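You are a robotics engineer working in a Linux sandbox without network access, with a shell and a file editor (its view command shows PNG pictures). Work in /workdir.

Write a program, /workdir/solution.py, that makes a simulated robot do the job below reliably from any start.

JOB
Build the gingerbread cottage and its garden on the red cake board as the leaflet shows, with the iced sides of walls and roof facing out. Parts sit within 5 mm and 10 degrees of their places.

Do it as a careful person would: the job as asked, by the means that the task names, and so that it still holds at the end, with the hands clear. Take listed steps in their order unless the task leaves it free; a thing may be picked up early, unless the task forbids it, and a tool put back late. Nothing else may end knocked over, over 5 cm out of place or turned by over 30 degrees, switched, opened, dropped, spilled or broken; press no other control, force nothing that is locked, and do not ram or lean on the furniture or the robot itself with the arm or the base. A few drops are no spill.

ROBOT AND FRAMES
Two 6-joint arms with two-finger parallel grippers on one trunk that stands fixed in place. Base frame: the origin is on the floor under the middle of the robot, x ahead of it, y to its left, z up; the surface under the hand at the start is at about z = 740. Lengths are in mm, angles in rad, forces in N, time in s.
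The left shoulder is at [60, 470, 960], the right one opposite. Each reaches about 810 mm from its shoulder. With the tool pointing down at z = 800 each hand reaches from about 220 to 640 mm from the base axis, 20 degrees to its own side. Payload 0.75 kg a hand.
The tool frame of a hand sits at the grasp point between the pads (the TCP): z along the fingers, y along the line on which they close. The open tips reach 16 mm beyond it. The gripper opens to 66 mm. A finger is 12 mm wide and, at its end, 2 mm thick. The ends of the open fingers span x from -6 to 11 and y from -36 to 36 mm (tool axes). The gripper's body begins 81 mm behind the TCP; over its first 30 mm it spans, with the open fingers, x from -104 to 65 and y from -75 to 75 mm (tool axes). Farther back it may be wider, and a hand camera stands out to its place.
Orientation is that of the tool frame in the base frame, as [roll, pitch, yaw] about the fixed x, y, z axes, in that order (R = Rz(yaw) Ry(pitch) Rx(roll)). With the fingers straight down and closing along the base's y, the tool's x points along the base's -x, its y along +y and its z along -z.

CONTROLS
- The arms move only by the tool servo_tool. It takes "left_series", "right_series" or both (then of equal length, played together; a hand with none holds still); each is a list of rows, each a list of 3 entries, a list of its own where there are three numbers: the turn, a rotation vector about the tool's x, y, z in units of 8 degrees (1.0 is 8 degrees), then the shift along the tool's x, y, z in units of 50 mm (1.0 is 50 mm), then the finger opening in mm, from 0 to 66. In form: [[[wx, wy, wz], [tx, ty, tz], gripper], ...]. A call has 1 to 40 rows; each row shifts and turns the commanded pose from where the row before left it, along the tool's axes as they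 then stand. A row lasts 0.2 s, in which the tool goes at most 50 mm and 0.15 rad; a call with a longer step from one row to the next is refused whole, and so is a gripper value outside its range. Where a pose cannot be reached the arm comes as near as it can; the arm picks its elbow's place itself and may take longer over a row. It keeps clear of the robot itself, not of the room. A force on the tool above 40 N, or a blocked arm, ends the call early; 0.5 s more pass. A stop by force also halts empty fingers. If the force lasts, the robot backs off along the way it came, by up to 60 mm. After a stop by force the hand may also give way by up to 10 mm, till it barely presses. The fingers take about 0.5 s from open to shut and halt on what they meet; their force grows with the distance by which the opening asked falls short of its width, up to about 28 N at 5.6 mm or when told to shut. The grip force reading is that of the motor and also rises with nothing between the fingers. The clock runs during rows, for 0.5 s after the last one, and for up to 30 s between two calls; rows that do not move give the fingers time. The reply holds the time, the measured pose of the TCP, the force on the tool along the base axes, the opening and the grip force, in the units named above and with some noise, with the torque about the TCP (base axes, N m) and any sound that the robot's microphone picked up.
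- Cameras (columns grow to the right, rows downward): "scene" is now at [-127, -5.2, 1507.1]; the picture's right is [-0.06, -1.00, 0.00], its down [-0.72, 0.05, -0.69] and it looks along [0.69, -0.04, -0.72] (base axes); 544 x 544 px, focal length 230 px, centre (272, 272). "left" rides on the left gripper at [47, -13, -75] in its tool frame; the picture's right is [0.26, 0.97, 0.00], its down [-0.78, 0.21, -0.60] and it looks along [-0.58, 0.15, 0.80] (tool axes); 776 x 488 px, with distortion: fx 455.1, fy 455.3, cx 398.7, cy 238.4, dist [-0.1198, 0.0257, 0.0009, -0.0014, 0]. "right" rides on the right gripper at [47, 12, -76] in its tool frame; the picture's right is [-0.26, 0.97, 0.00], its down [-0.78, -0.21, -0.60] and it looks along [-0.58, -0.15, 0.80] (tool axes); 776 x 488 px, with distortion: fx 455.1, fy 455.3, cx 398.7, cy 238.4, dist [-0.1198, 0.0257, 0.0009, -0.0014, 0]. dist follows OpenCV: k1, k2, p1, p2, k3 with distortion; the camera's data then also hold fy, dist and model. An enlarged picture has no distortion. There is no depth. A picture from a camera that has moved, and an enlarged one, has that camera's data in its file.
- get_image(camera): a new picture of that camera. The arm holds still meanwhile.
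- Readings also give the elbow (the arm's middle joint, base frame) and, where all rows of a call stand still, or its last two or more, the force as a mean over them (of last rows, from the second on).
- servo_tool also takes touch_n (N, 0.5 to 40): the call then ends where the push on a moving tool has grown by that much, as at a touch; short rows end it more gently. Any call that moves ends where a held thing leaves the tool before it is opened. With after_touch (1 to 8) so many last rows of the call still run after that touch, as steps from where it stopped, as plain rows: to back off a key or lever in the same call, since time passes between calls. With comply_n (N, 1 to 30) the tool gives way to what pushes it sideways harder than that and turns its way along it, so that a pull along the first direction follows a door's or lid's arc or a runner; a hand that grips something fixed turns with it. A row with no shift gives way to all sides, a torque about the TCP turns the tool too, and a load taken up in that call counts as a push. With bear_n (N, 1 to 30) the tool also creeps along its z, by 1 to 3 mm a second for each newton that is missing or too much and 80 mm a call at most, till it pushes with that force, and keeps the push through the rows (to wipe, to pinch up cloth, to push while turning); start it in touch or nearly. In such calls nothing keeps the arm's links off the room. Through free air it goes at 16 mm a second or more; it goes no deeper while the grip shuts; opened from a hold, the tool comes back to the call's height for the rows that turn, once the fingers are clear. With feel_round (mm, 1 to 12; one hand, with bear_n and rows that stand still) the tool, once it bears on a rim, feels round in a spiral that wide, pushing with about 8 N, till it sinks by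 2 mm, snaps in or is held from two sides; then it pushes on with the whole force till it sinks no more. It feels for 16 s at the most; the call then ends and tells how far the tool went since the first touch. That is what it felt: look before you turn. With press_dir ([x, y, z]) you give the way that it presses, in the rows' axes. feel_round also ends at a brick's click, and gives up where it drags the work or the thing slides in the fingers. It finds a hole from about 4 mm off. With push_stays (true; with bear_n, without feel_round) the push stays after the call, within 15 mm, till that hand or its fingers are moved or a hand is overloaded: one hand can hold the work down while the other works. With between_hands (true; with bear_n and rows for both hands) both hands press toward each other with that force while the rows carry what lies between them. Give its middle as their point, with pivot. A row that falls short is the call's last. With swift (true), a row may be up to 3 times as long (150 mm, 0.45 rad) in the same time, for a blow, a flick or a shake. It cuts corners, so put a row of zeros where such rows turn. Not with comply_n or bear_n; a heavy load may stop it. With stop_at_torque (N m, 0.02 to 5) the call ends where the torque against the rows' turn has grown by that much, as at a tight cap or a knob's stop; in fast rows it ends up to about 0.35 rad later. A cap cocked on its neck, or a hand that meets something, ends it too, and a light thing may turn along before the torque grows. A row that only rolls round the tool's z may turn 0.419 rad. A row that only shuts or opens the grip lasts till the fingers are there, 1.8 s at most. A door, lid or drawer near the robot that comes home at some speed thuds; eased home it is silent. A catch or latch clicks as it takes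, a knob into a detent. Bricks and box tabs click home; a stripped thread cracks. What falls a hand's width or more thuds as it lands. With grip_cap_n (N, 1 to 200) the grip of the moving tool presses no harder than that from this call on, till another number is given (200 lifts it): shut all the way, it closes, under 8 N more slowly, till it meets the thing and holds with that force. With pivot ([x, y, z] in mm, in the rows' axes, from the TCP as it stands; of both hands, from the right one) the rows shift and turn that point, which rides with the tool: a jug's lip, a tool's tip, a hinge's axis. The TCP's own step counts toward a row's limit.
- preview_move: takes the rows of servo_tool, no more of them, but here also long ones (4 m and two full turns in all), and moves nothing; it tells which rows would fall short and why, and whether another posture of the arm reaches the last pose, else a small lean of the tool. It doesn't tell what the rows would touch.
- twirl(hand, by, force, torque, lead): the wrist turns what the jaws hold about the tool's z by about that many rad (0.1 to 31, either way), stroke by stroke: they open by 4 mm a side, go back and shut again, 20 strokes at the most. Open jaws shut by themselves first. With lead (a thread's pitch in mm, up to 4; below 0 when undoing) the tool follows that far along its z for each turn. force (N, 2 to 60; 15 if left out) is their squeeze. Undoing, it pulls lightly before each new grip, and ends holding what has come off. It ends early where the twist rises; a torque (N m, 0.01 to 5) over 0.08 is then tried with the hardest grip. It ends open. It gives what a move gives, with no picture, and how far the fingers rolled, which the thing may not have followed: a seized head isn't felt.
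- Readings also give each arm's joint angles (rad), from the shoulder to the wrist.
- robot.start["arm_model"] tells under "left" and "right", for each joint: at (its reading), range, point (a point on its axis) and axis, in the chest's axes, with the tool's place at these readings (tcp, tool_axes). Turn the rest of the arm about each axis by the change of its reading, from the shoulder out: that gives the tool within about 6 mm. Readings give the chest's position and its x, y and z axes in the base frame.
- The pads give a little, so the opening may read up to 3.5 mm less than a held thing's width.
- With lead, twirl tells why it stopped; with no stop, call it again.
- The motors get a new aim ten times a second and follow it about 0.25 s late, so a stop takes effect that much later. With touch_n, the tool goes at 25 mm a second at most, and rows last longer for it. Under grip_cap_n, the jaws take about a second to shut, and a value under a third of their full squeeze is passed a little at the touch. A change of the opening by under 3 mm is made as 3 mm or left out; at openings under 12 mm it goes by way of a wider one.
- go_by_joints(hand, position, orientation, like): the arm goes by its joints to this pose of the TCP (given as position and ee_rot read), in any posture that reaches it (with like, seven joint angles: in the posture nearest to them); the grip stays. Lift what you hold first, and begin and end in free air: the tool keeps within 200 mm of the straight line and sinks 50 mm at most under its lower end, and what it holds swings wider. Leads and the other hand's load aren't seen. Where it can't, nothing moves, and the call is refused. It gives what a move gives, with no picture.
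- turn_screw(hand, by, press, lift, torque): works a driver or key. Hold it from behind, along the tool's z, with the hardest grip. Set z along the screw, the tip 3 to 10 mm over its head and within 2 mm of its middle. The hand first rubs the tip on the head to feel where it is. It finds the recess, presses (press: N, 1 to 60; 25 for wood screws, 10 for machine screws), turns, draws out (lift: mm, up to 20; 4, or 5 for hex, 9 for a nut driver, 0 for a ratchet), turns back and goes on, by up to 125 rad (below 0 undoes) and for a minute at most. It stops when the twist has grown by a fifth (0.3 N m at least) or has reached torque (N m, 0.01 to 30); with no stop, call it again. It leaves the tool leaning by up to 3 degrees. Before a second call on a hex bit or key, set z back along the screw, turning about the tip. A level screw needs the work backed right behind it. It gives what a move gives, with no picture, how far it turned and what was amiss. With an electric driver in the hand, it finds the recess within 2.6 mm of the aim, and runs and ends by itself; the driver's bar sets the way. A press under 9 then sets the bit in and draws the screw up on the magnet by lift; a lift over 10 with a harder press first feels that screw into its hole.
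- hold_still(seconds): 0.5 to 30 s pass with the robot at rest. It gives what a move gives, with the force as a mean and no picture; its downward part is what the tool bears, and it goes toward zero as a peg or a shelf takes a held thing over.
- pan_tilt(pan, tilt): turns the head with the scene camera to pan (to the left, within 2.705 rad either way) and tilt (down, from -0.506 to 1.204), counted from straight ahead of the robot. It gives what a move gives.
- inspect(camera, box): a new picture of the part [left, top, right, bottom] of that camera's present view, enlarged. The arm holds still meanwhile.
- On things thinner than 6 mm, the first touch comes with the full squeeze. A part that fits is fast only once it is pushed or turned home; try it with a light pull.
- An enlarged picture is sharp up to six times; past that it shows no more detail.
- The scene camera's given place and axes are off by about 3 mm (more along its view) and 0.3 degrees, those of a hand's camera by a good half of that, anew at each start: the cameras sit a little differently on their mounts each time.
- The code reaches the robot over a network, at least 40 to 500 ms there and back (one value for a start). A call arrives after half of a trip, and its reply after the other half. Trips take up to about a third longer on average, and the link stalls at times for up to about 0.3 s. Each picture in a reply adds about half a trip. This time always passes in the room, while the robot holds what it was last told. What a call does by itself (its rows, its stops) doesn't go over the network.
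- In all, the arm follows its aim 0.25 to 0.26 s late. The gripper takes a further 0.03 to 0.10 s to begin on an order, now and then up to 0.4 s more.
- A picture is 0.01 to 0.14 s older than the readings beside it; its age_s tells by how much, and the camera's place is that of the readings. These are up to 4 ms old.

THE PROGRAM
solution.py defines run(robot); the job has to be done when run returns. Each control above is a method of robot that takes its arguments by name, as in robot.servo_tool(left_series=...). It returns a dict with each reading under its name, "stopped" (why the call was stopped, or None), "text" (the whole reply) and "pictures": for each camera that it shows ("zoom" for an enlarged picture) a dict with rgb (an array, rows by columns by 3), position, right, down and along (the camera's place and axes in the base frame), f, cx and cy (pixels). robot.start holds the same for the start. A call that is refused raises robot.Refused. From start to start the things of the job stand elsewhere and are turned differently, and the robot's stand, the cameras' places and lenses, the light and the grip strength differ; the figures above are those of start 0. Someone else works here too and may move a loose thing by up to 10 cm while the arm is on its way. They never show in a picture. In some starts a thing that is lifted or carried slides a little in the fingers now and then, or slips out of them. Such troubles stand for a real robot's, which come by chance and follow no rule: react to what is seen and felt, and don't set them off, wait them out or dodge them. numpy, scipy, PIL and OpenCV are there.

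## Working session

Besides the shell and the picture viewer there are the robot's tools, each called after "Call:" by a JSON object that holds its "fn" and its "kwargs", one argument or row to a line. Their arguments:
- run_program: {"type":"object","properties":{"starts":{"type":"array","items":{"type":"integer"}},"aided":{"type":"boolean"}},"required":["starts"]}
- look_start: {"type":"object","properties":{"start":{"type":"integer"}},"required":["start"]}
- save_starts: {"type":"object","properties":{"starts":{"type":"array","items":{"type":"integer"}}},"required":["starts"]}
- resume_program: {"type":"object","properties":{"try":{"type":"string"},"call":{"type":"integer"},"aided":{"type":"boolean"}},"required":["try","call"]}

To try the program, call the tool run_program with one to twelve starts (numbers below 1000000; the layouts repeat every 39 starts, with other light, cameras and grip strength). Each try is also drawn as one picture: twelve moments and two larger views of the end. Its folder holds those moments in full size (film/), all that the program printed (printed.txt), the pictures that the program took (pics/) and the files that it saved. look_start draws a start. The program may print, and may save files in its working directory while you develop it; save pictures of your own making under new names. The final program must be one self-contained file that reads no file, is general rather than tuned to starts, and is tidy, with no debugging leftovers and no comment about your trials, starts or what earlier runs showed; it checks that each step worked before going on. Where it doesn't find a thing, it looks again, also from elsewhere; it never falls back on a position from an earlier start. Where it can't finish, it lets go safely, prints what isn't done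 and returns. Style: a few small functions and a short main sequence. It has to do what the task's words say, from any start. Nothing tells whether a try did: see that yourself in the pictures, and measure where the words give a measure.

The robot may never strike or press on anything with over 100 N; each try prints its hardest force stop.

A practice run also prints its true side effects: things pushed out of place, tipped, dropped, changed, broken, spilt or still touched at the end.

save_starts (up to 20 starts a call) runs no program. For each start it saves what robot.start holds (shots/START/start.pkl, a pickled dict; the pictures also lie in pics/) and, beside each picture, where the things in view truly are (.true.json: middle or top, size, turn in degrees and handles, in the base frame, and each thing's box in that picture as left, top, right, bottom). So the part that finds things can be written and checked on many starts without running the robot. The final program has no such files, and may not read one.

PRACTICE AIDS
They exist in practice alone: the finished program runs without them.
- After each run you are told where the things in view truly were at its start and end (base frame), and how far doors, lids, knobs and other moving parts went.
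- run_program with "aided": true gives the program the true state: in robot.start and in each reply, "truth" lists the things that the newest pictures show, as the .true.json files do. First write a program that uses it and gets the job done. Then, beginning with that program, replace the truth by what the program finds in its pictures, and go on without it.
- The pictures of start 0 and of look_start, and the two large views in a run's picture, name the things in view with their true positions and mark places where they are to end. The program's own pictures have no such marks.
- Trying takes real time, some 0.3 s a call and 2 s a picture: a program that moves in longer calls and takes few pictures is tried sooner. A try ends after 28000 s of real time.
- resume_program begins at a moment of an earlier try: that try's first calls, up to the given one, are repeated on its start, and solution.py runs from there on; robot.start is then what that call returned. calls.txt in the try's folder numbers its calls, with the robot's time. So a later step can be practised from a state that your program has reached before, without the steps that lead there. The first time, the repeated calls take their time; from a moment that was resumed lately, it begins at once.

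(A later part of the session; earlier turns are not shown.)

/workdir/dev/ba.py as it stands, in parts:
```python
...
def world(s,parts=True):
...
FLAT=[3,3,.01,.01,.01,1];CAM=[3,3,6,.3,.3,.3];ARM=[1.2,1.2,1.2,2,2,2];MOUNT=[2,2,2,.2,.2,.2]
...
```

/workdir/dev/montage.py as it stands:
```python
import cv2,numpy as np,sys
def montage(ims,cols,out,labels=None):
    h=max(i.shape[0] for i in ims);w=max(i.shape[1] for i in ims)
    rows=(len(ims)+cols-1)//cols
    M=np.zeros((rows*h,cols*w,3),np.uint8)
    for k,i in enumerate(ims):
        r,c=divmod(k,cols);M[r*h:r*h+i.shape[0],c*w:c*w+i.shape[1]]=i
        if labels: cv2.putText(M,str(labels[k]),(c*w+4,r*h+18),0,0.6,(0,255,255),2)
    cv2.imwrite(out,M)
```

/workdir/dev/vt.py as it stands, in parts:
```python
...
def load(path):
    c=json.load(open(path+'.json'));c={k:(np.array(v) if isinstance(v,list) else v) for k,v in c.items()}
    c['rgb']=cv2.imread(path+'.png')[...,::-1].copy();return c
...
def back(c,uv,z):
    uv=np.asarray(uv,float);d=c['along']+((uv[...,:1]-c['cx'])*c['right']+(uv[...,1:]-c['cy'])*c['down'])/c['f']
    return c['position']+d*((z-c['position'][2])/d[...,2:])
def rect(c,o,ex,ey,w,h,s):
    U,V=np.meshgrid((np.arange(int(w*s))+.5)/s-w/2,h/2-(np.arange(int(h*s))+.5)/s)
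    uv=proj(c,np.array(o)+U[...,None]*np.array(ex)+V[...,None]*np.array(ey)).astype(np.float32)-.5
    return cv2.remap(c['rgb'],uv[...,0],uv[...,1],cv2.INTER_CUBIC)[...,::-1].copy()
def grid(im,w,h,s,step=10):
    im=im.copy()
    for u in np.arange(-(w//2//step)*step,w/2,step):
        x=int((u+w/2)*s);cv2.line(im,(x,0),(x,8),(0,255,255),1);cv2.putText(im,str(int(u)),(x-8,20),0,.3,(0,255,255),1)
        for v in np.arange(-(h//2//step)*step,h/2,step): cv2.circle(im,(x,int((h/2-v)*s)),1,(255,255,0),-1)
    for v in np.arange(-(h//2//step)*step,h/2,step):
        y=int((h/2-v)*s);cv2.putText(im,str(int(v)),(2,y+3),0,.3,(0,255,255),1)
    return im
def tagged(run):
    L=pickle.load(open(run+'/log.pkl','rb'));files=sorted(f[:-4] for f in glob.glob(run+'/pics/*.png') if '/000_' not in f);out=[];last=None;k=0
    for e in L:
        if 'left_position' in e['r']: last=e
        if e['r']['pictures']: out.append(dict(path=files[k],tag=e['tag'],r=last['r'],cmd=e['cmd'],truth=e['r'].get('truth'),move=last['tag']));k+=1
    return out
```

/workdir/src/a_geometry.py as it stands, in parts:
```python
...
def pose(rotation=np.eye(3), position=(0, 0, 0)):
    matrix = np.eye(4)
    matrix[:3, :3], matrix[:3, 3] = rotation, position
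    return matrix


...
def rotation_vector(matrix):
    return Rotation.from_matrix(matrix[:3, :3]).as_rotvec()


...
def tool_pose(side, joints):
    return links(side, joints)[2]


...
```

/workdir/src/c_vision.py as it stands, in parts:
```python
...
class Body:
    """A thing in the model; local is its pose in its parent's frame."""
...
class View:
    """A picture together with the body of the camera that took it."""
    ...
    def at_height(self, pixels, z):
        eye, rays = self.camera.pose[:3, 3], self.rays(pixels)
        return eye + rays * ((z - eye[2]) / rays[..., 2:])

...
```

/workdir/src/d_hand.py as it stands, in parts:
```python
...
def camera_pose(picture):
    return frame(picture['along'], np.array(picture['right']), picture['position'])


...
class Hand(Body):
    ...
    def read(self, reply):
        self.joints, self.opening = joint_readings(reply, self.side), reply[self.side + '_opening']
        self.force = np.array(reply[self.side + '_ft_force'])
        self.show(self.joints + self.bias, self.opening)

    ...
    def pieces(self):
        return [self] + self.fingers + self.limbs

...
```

```bash
cd /workdir; python - <<'E'
import sys;sys.path.insert(0,'dev')
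from vt import *
c=load('start0/pics/000_scene')
for z in (800,833,860): print(z,back(c,[[130,359],[270,353],[400,348]],z))
c=load('runs/003_start0/pics/004_scene');print(c['along'],c['position'])
out=[]
for s in (0,11,21,28,34,26):
    c=load(f'shots/{s}/pics/000_scene');out.append(grid(rect(c,[560,0,740],[0,-1,0],[1,0,0],1400,900,.62),1400,900,.62,100))
montage(out,2,'tmp/a.png',(0,11,21,28,34,26))
E
```

```text
800 [[ 199.28  418.    800.  ]
 [ 190.28  -19.44  800.  ]
 [ 179.74 -439.61  800.  ]]
833 [[ 184.05  398.25  833.  ]
 [ 175.48  -18.78  833.  ]
 [ 165.42 -419.33  833.  ]]
860 [[ 171.59  382.09  860.  ]
 [ 163.36  -18.23  860.  ]
 [ 153.71 -402.75  860.  ]]
[ 0.69 -0.04 -0.72] [-127.    -5.2 1507.1]
```

View /workdir/tmp/a.png

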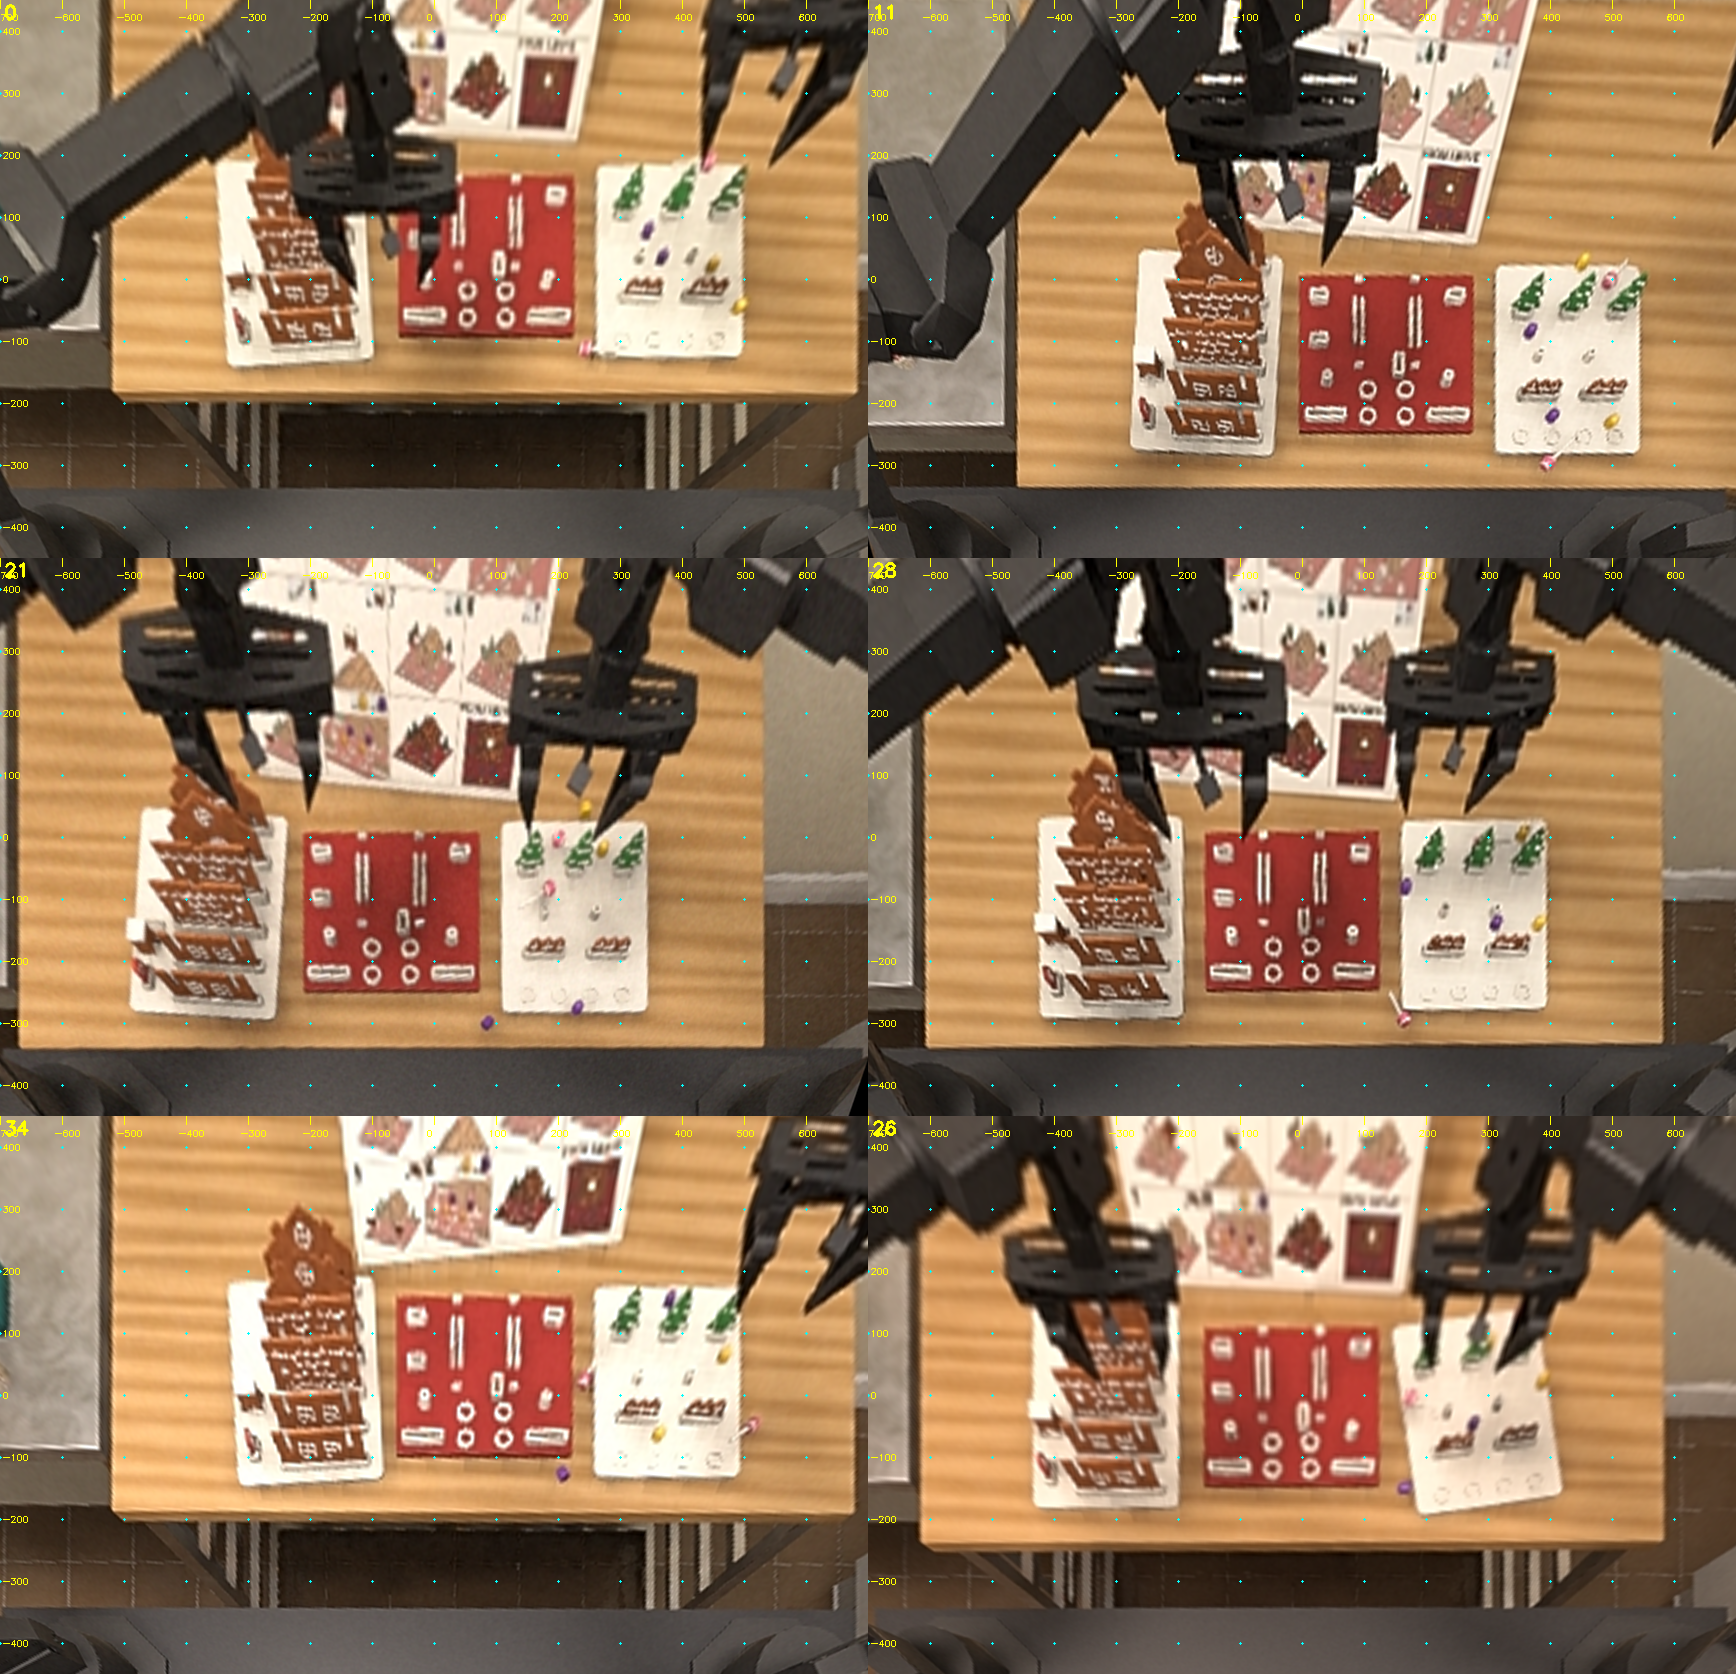

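```bash
cd /workdir; tail -1 tmp/ba.log | cut -c1-3300; cat > tmp/t4.py <<'E'
import sys;sys.path.insert(0,'dev')
from ba import *
np.set_printoptions(precision=1,suppress=True,linewidth=200)
for s in(28,12):
    T=tagged(f'/workdir/runs/009_start{s}')
    cam,board,rack,tray,P,H=world(s)
    V=[View(cam,load(e['path'])) for e in T if e['tag'] in('board','rack','tray')]
    Fit(V,[board,rack,tray]+P,{board:[5,5,.01,.01,.01,2],rack:FLAT,tray:FLAT,cam:CAM});done=set()
    for i,e in enumerate(T):
        if e['tag'] not in('fingers','pretree','prefence','overtree','overfence') and not(e['tag']=='sweep' and i==len(T)-1): continue
        if e['tag'][:4]=='over' and T[i+1]['tag']!=e['tag']: continue
        for h in H.values(): h.read(e['r'])
        h=H['right' if e['r']['left_position'][1]>400 else 'left'];B=h.pieces()+[board,rack,tray]+P
        V=[View(cam,load(e['path'])),View(h.camera,load(T[i+1]['path']))] if e['tag']=='fingers' else [View(h.camera,load(e['path']))]
        Fit(V,B,{h:[1.5,1.5,2,3,3,3]});f=Fit(V,B,{h:ARM,h.camera:MOUNT if h not in done else [.01]*6});done.add(h)
        rd=tool_pose(h.side,h.joints);D=inv(rd)@h.pose
        print(s,h.side[0],e['tag'][:6],'q',h.joints,'bias',np.degrees(h.bias),'tool',D[:3,3],np.degrees(rotation_vector(D)),'base',h.pose[:3,3]-rd[:3,3],np.degrees(rotation_vector(h.pose@inv(rd))),round((f.matches>.55).mean(),2))
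c=load('start0/pics/000_scene');v=View(Body('c',local=camera_pose(c)),c)
foot=v.at_height([[262,241]],740)[0];print(foot)
for z in (900,950,980,1010,1030): q=v.at_height([[218,183],[306,183]],z);print(z,q,norm(q[0]-q[1]),norm(q.mean(0)-foot))
E
OMP_NUM_THREADS=1 python tmp/t4.py
```

```text
bar_w=5.4(5|0.0) bar_b=2.05(2|0.1) eave=55.52(56|0.1) house=45.84(45|0.0) doorx=-23.52(-22|0.1) doory=-18.97(-18.5|0.0) tx0=85.96(88|0.0) ty=107.96(110|0.0) tx1=15.76(18|0.0) ly=95.21(95|0.0) lx=-46.33(-46|0.0) fy=97.09(98|0.0) fx=-102.68(-102|0.0) rx0=-61.58(-62|0.1) rx1=-103.62(-105|0.0) ry=30.07(30|0.0) ttx=69.62(70|0.0) tcy=49.95(50|0.0) tcy2=-30.2(-30|0.1) tcx=-0.23(0|0.0) trx=-124.6(-125|0.0) try=24.93(25|0.0) try0=0.21(0|0.1) fi6=4.73(3|0.2) fi7=19.07(20|0.1) fz1=-51.16(-52|0.1) fx1=-26.93(-26|0.1) fx2=26.91(26|0.1) fi4=4.63(1|0.1) fi5=22.13(21|0.1) fz2=-43.43(-44|0.1) fx3=-24.71(-27|0.1) fx4=28.19(28.5|0.1) fz3=-32.39(-31|0.1) fx5=-21.08(-21|0.1) fx6=20.01(21|0.0) fi2=4.23(0.7|0.0) fi3=19.53(16|0.0) fz4=18.09(16.5|0.0) fx7=-1.9(-2.5|0.0) fx8=7.83(7.5|0.0) fi0=-0.52(0|0.0) fi1=0.7(2|0.1) rail_l=73.23(74|0.1) play=1.07(1.4|0.0) rail_h=8.9(7|0.1) bar_d=2.51(3|0.0) stop_l=12.74(13|0.1) stop_s=131.48(131.4|0.1) stop_h=8.97(7|0.1) bl=248.9(250|0.0) bw=279.42(280|0.0) door_h=11.23(12|0.1) lap=5.84(5|0.0) trw=8.97(9.5|0.0) tree_h=11.96(12|0.0) fence_h=11.33(12|0.1) c0=9.61(9.7|0.0) c1=7.89(7.8|0.0) c2=3.45(3.3|0.0) c_h=16.28(16|0.1) r0=13.93(13.5|0.0) r1=12.88(13|0.0) r2=9.77(10.3|0.0) r3=10.0(10|0.0) r_h=5.35(6|0.1) h0=12.33(12|0.1) h1=20.02(22|0.0) h2=12.85(14|0.1) rox=0.63(0|0.1) rl=318.8(318|0.1) rw=227.3(228|0.1) h3=12.82(12|0.2) h4=5.24(5|0.2) toy0=-0.33(0|0.0) tl=297.99(290|0.1) tw=229.13(225|0.1) h5=12.54(12|0.1) h6=12.44(12|0.1) tc0=7.97(8|0.0) tc1=6.7(6.5|0.1) tc_h=16.32(16|0.1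) tr_0=12.94(12.5|0.1) tr_1=9.49(10|0.0) tr_h=4.19(3|0.1) wslot=31.97(32|0.3) slot_w=3.66(3.7|0.1) wwx=18.87(19|0.0) wwz=34.62(33|0.1) wwh=10.97(11|0.0) ice_w=1.12(0.95|0.0) ice_h=0.62(0.7|0.0) notchx=7.85(5.5|0.2) notchz=86.07(87.2|0.1) holew=4.54(4.5|0.1) hole0=37.93(38.5|0.1) hole1=57.44(56.8|0.1) scz=14.12(12.5|0.0) scd=16.2(16|0.0) scr=7.98(7.8|0.0) tab0=51.39(52.4|0.2) tab1=35.95(36.4|0.2) tabh=10.1(9.5|0.1) dw3=43.73(43|0.5) dw1=8.51(9.2|0.6) dw2=39.82(39.2|0.6) dw0=29.81(30|1.9) gslot=33.92(34|0.3) rwz=78.72(77|0.1) rwr=11.03(10.7|0.1) archr=16.99(17|0.1) archz=31.29(30|0.2) gwz=34.52(33|0.1) gwh=14.06(14|0.1) do0=30.25(30|0.6) do1=8.76(8.5|0.4) do2=37.92(38.5|0.5) doz=28.17(27.5|0.2) dor=6.2(6|0.1) chx=15.1(15|0.1) chy=12.32(12|0.2) chz=11.06(11.5|2.8) chtop=33.92(32.5|0.2) tox=3.43(3|0.2) toy=6.0(4|0.9) toz=-1.13(0.5|0.7) tr0=16.56(16|0.1) tr1=10.48(11|0.1) tr2=36.79(36|0.1) tr3=17.64(17.3|0.0) tr4=5.69(6.5|0.1) tr5=54.83(54|0.1) tr6=10.57(11.5|0.1) ga0=21.78(20.7|0.0) ga1=40.98(39.7|0.0) ga3=6.17(6|0.1) ga2=58.44(57|0.1) fe0=27.95(28|0.1) fe1=21.78(20.5|0.1) fe2=14.42(13|0.1) fe3=31.91(30.5|0.1) ballz=52.5(52.5|3.2) ballr=10.4(10.4|3.2) stick=2.5(2.5|3.2) gd0=8.87(8.8|0.2) gd1=8.82(9|0.2) gd2=8.62(8.5|0.1) gd3=6.74(6.7|0.2) gd4=3.0(3|3.2) bar_r=1.5(0.8|0.0) roy=3.57(0|0.1)
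28 r prefen q [0.7 0.4 1.9 0.  0.8 2.2] bias [ 0.3 -1.3  0.6  0.9 -1.  -1.6] tool [ 5.6  0.1 -7.2] [-1.   1.6 -1.3] base [0.  5.5 7.3] [ 1.6 -1.1  1.3] 0.64
28 r overfe q [ 0.9  0.6  1.5 -0.   1.   2.5] bias [ 0.3 -1.2  0.5  0.9 -1.3 -1.6] tool [ 6.4 -1.9 -7.6] [-0.6  2.  -1.4] base [-2.   6.4  7.6] [ 2.  -0.6  1.5] 0.41
28 r pretre q [0.3 0.5 1.6 0.  1.  1.8] bias [-0.2 -1.3  0.6  1.5 -0.6 -2.4] tool [ 3.2  0.5 -7.4] [-0.9  1.5 -1.3] base [0.4 3.1 7.5] [ 1.5 -0.9  1.3] 0.67
28 r overtr q [0.8 0.9 0.9 0.  1.3 2.3] bias [-0.2 -0.3 -0.6  1.7 -0.2 -2.1] tool [ 5.8  0.1 -6.3] [ 0.3  1.9 -1.5] base [0.1 5.8 6.4] [1.9 0.3 1.6] 0.46
28 r finger q [0.7 0.6 1.3 0.4 1.7 0.7] bias [ 1.4 -3.2  3.2 -0.4 -3.6 -0.7] tool [10.3  5.3 -0.1] [-1.1 -3.1 -1.9] base [-8.4  5.4  5.9] [ 2.  -3.1  0.9] 0.67
28 r finger q [ 0.7  0.6  1.3  0.4  1.7 -0.9] bias [ 0.6 -1.1  1.  -0.3 -2.1 -1.4] tool [-3.9  1.  -0.3] [ 1.9 -0.7 -1.9] base [-0.6  3.9  0.8] [ 1.7 -1.9  1.2] 0.52
28 r finger q [0.7 0.6 1.3 0.4 1.7 2.2] bias [ 0.1 -2.   2.4  1.1 -3.4 -1.9] tool [ 4.5 -2.9 -0.6] [-1.7  2.6 -2. ] base [-2.1  4.5  2.2] [ 3.3 -1.7  0.2] 0.63
28 r finger q [ 0.7  0.6  1.3  0.4  1.7 -2.6] bias [ 4.4 -7.   6.1 -6.2 -8.5  3.3] tool [-13.2  -9.   -2.3] [-2.7 10.8 -0.3] base [-10.6   6.7  10.2] [ -0.6 -11.1   0.8] 0.59
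28 r finger q [ 0.7  0.6  1.3  0.4  1.7 -0.1] bias [ 1.  -1.5  1.1 -0.5 -1.8 -0.7] tool [ 0.4  6.9 -1.1] [ 1.2 -1.7 -1.6] base [-3.6  4.6  3.9] [ 1.2 -2.   1.1] 0.57
28 l finger q [0.7 0.6 1.3 0.4 1.7 0.6] bias [ 1.9  0.5 -0.6 -4.5  0.   4.2] tool [-3.2  1.9  5.7] [-4.5 -2.9 -3.3] base [-0.7  1.8 -6.5] [ 5.5 -3.   0.2] 0.57
28 l finger q [0.7 0.6 1.3 0.4 1.7 2.2] bias [ 1.4 -0.3  0.1 -3.8 -0.5  3.8] tool [-2.9 -1.7  2.7] [ 2.9 -3.3 -3.2] base [-0.1  2.9 -3.2] [ 4.5 -2.9  0.7] 0.66
28 l finger q [ 0.7  0.6  1.3  0.4  1.7 -0.9] bias [ 1.3  1.  -1.2 -4.1  0.8  3.3] tool [3.8 5.6 4.2] [-2.2  4.2 -3. ] base [ 2.1  3.9 -6.6] [ 5.2 -2.1 -0. ] 0.69
28 l finger q [ 0.7  0.6  1.3  0.4  1.7 -2.7] bias [  5.8  -5.    4.4 -11.4  -6.4   7.1] tool [-6.1  0.4  3.6] [ 8.8 11.7 -3.1] base [-7.1  0.7  0.6] [  7.3 -13.1  -1.3] 0.48
28 l finger q [0.7 0.6 1.3 0.4 1.7 1.4] bias [ 4.5 -5.7  4.1 -6.4 -4.   4.8] tool [16.3 12.4 -2.4] [ 3.4 -8.7 -1.2] base [-15.2  -2.5  13.7] [ 3.7 -8.6 -1.1] 0.5
28 l sweep q [0.8 0.8 1.1 0.  1.3 0.8] bias [ 1.4  1.5 -2.3 -4.4  2.   3.6] tool [-2.2 -0.2  2.7] [-3.7 -2.5 -1.1] base [ 2.2 -0.2 -2.7] [ 3.7 -2.4  1. ] 0.54
12 r prefen q [0.7 0.4 1.9 0.  0.8 2.2] bias [-1.4 -2.   0.7  5.7 -0.3 -3.7] tool [  4.6  -0.1 -12. ] [1.  4.2 1.8] base [-0.3  4.5 12. ] [ 4.2  1.  -1.7] 0.64
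12 r overfe q [ 0.9  0.6  1.5 -0.   1.   2.5] bias [-1.6 -2.2  0.9  6.1 -0.6 -3.9] tool [  4.9  -2.  -14.8] [2.8 4.7 0.9] base [-2.2  4.8 14.8] [ 4.7  2.8 -0.8] 0.37
12 r pretre q [0.3 0.5 1.6 0.  1.  1.8] bias [-1.8 -1.3  0.2  5.8  0.4 -3.9] tool [  2.4   0.7 -10.1] [0.3 4.8 1.1] base [ 0.6  2.3 10.2] [ 4.8  0.3 -1.1] 0.71
12 r overtr q [ 0.8  0.9  0.9 -0.   1.3  2.3] bias [-2.  -1.2 -0.1  6.4  0.2 -3.5] tool [  3.5   0.6 -13.2] [ 3.2  5.4 -0.1] base [ 0.4  3.5 13.2] [5.4 3.3 0.2] 0.46
12 r finger q [0.7 0.6 1.3 0.4 1.7 0.7] bias [-0.1 -4.   3.2  3.2 -2.7 -2. ] tool [ 16.5   6.5 -10. ] [-4.7 -0.9 -2.7] base [-7.9  6.6 17.6] [ 5.4 -0.9 -0.4] 0.64
12 r finger q [ 0.7  0.6  1.3  0.4  1.7 -0.9] bias [-1.9 -1.4  1.5  4.5 -1.9 -4.6] tool [-3.8  2.2 -8.5] [-1.1 -5.8 -3.7] base [3.  3.9 8.3] [ 6.9  1.1 -0.3] 0.52
12 r finger q [0.7 0.6 1.3 0.4 1.7 2.2] bias [-1.4 -2.8  2.6  4.8 -2.7 -3.6] tool [  5.8  -9.  -10.7] [ 0.3  6.4 -3.2] base [-1.4  5.8 13.9] [ 7.1  0.4 -0.9] 0.64
12 r finger q [ 0.7  0.6  1.3  0.4  1.7 -2.6] bias [ 2.6 -7.9  5.7 -1.8 -6.9  2.1] tool [-22.  -11.7 -13.3] [ 1.5  8.4 -0.8] base [-11.9   8.1  24.3] [ 2.8 -8.1 -0.9] 0.57
12 r finger q [ 0.7  0.6  1.3  0.4  1.7 -0.1] bias [ 0.2 -4.3  2.7  2.7 -2.5 -1.1] tool [  7.8  18.4 -13.5] [-2.  -4.2 -2.3] base [-7.7  7.6 21.6] [ 4.9 -1.6 -0.6] 0.51
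12 l finger q [0.7 0.6 1.3 0.4 1.7 0.6] bias [-0.3 -0.1 -0.8  0.9  1.6  1.5] tool [ 4.8 -0.3 -5.5] [ 0.4  1.1 -1.2] base [-0.8 -0.2  7.2] [0.4 1.1 1.2] 0.59
12 l finger q [0.7 0.6 1.3 0.4 1.7 2.2] bias [-0.6 -1.4  0.6  1.5  0.2  0.7] tool [-0.2  6.9 -8.2] [-0.4  1.9 -0.7] base [-1.   0.3 10.7] [-1.2  0.4  1.6] 0.62
12 l finger q [ 0.7  0.6  1.3  0.4  1.7 -0.9] bias [-0.5  0.1 -1.   0.7  1.6  0.8] tool [ 1.3 -2.6 -5.8] [ 1.  -0.2 -0.7] base [1.1 1.4 6.2] [0.2 1.  0.7] 0.63
12 l finger q [ 0.7  0.6  1.3  0.4  1.7 -2.6] bias [ 3.6 -6.5  4.2 -5.7 -4.6  5. ] tool [-18.8   4.9  -9.7] [ 3.2  8.6 -1.8] base [-10.4  -1.6  19. ] [ 2.5 -9.   0.5] 0.52
12 l finger q [0.7 0.6 1.3 0.4 1.7 1.4] bias [-0.8 -0.6  0.5  1.6  0.5  0.6] tool [ 1.4  3.6 -3.8] [ 0.1  1.9 -1. ] base [-0.8  1.6  5.1] [-0.6  1.3  1.6] 0.57
12 l sweep q [0.8 0.8 1.1 0.  1.3 0.8] bias [-0.7  0.7 -2.3  1.8  3.2  0.8] tool [ 0.2  1.3 -5.2] [-0.   2.3 -1.9] base [-0.2  1.3  5.2] [0.  2.3 1.9] 0.6
[831.3 -14.4 740. ]
900 [[1179.   222.7  900. ]
 [1146.  -284.8  900. ]] 508.6230849382262 368.17711417895686
950 [[1071.4  204.   950. ]
 [1041.2 -261.8  950. ]] 466.73352103292024 308.09647238168264
980 [[1006.9  192.7  980. ]
 [ 978.3 -248.   980. ]] 441.5997826897365 289.4425282970685
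1010 [[ 942.4  181.4 1010. ]
 [ 915.4 -234.1 1010. ]] 416.4660443465529 287.323166051194
1030 [[ 899.3  173.9 1030. ]
 [ 873.4 -224.9 1030. ]] 399.71021878443054 295.3862972583219
```

```bash
cd /workdir && ls -la . src dev && cat src/a_geometry.py
```

```text
.:
total 44
drwxr-xr-x  9 agent agent 4096 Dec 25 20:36 .
drwxr-xr-x 22 root  root  4096 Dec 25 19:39 ..
drwxr-xr-x  2 agent agent 4096 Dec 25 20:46 dev
drwxr-xr-x  2 agent agent 4096 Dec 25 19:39 pics
drwxr-xr-x 19 agent agent 4096 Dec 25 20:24 runs
drwxr-xr-x 41 agent agent 4096 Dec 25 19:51 shots
-rw-r--r--  1 agent agent 6846 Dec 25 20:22 solution.py
drwxr-xr-x  2 agent agent 4096 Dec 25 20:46 src
drwxr-xr-x  3 agent agent 4096 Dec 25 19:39 start0
drwxr-xr-x  3 agent agent 4096 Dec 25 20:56 tmp

dev:
total 68
drwxr-xr-x 2 agent agent 4096 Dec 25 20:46 .
drwxr-xr-x 9 agent agent 4096 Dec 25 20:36 ..
-rw-r--r-- 1 agent agent 7899 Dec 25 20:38 ba.py
-rw-r--r-- 1 agent agent 2585 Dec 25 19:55 base.py
-rw-r--r-- 1 agent agent 1121 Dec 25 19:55 e1.py
-rw-r--r-- 1 agent agent 1213 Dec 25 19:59 e2.py
-rw-r--r-- 1 agent agent 2731 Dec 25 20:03 e3.py
-rw-r--r-- 1 agent agent 1538 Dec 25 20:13 e4.py
-rw-r--r-- 1 agent agent 3079 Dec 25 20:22 e5.py
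-rw-r--r-- 1 agent agent 1182 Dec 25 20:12 k2.py
-rw-r--r-- 1 agent agent 1704 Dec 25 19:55 kin.py
-rw-r--r-- 1 agent agent 1318 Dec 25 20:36 lib.py
-rw-r--r-- 1 agent agent  302 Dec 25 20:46 mont.py
-rw-r--r-- 1 agent agent  416 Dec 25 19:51 montage.py
-rw-r--r-- 1 agent agent 2174 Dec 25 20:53 params.json
-rw-r--r-- 1 agent agent 1855 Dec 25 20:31 vt.py

src:
total 44
drwxr-xr-x 2 agent agent  4096 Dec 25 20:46 .
drwxr-xr-x 9 agent agent  4096 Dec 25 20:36 ..
-rw-r--r-- 1 agent agent  3673 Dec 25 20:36 a_geometry.py
-rw-r--r-- 1 agent agent 12009 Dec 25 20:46 b_shapes.py
-rw-r--r-- 1 agent agent 13357 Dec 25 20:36 c_vision.py
-rw-r--r-- 1 agent agent  2193 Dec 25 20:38 d_hand.py
"""Builds the gingerbread cottage and its garden on the cake board.

The program keeps a model of every thing on the table and fits it to the camera pictures.
Each part is picked, passed between the hands where needed, steered over its place by sight,
eased in and checked. Lengths are in mm, poses are 4 x 4 matrices.
"""
import itertools

import cv2
import numpy as np
from numpy.linalg import inv, norm
from scipy.spatial import cKDTree
from scipy.spatial.transform import Rotation

TABLE = 740.0
PLATE = 12.0
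SLOPE = 40.0
X, Y, Z = np.eye(3)


# ---------------------------------------------------------------- poses

def pose(rotation=np.eye(3), position=(0, 0, 0)):
    matrix = np.eye(4)
    matrix[:3, :3], matrix[:3, 3] = rotation, position
    return matrix


def shift(x=0.0, y=0.0, z=0.0):
    return pose(position=(x, y, z))


def turn(axis, degrees):
    return pose(Rotation.from_rotvec(np.radians(degrees) * np.asarray(axis)).as_matrix())


def apply(matrix, points):
    return np.asarray(points, float) @ matrix[:3, :3].T + matrix[:3, 3]


def unit(vectors):
    return vectors / (norm(vectors, axis=-1, keepdims=True) + 1e-12)


def rotation_vector(matrix):
    return Rotation.from_matrix(matrix[:3, :3]).as_rotvec()


def gap(a, b):
    """Distance in mm and angle in degrees between two poses."""
    return norm(a[:3, 3] - b[:3, 3]), np.degrees(norm(rotation_vector(inv(a) @ b)))


def frame(z, x, position=(0, 0, 0)):
    """The pose with this z axis whose x axis is nearest to x."""
    z = unit(np.asarray(z, float))
    x = unit(x - z * (z @ x))
    return pose(np.column_stack([x, np.cross(z, x), z]), position)


# ---------------------------------------------------------------- arm kinematics

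SHOULDER = {'left': np.array([60, 470, 960.0]), 'right': np.array([60, -470, 960.0])}
MIRROR = {'left': np.array([-1, 1, 1, -1, 1, -1]), 'right': np.ones(6)}
UPPER_ARM, FOREARM, HAND = np.array([59.55, 0, 300]), 300.0, 199.8


def spin(axis, angle):
    """Rotation matrices about axis number 0, 1 or 2."""
    i, j = (axis + 1) % 3, (axis + 2) % 3
    matrix = np.zeros(np.shape(angle) + (3, 3))
    matrix[..., axis, axis] = 1
    matrix[..., i, i] = matrix[..., j, j] = np.cos(angle)
    matrix[..., j, i], matrix[..., i, j] = np.sin(angle), -np.sin(angle)
    return matrix


def links(side, joints):
    """Poses of the upper arm, the forearm and the tool."""
    q = joints * MIRROR[side]
    upper = pose(spin(2, q[0]) @ spin(1, q[1]), SHOULDER[side])
    fore = upper @ pose(spin(1, q[2]) @ spin(2, q[3]), UPPER_ARM)
    return upper, fore, fore @ pose(spin(1, q[4]) @ spin(2, q[5]), FOREARM * Z) @ shift(z=HAND)


def tool_pose(side, joints):
    return links(side, joints)[2]


def joints_for(side, tool):
    """Joint angles for a tool pose or an array of them; NaN where the arm is too short."""
    wrist = tool[..., :3, 3] - HAND * tool[..., :3, 2] - SHOULDER[side]
    upper, crook = norm(UPPER_ARM), np.arctan2(UPPER_ARM[0], UPPER_ARM[2])
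    cosine = ((wrist ** 2).sum(-1) - upper ** 2 - FOREARM ** 2) / (2 * upper * FOREARM)
    bend = np.arccos(np.where(abs(cosine) <= 1, cosine, np.nan))
    waist = np.arctan2(wrist[..., 1], wrist[..., 0])
    lean = (np.arctan2(norm(wrist[..., :2], axis=-1), wrist[..., 2]) - crook
            - np.arctan2(FOREARM * np.sin(bend), upper + FOREARM * np.cos(bend)))
    rest = (spin(2, waist) @ spin(1, lean + bend + crook)).swapaxes(-1, -2) @ tool[..., :3, :3]
    hand = [np.arctan2(rest[..., 1, 2], rest[..., 0, 2]), np.arccos(rest[..., 2, 2].clip(-1, 1)),
            np.arctan2(rest[..., 2, 1], -rest[..., 2, 0])]
    return np.stack([waist, lean, bend + crook] + hand, -1) * MIRROR[side]
```

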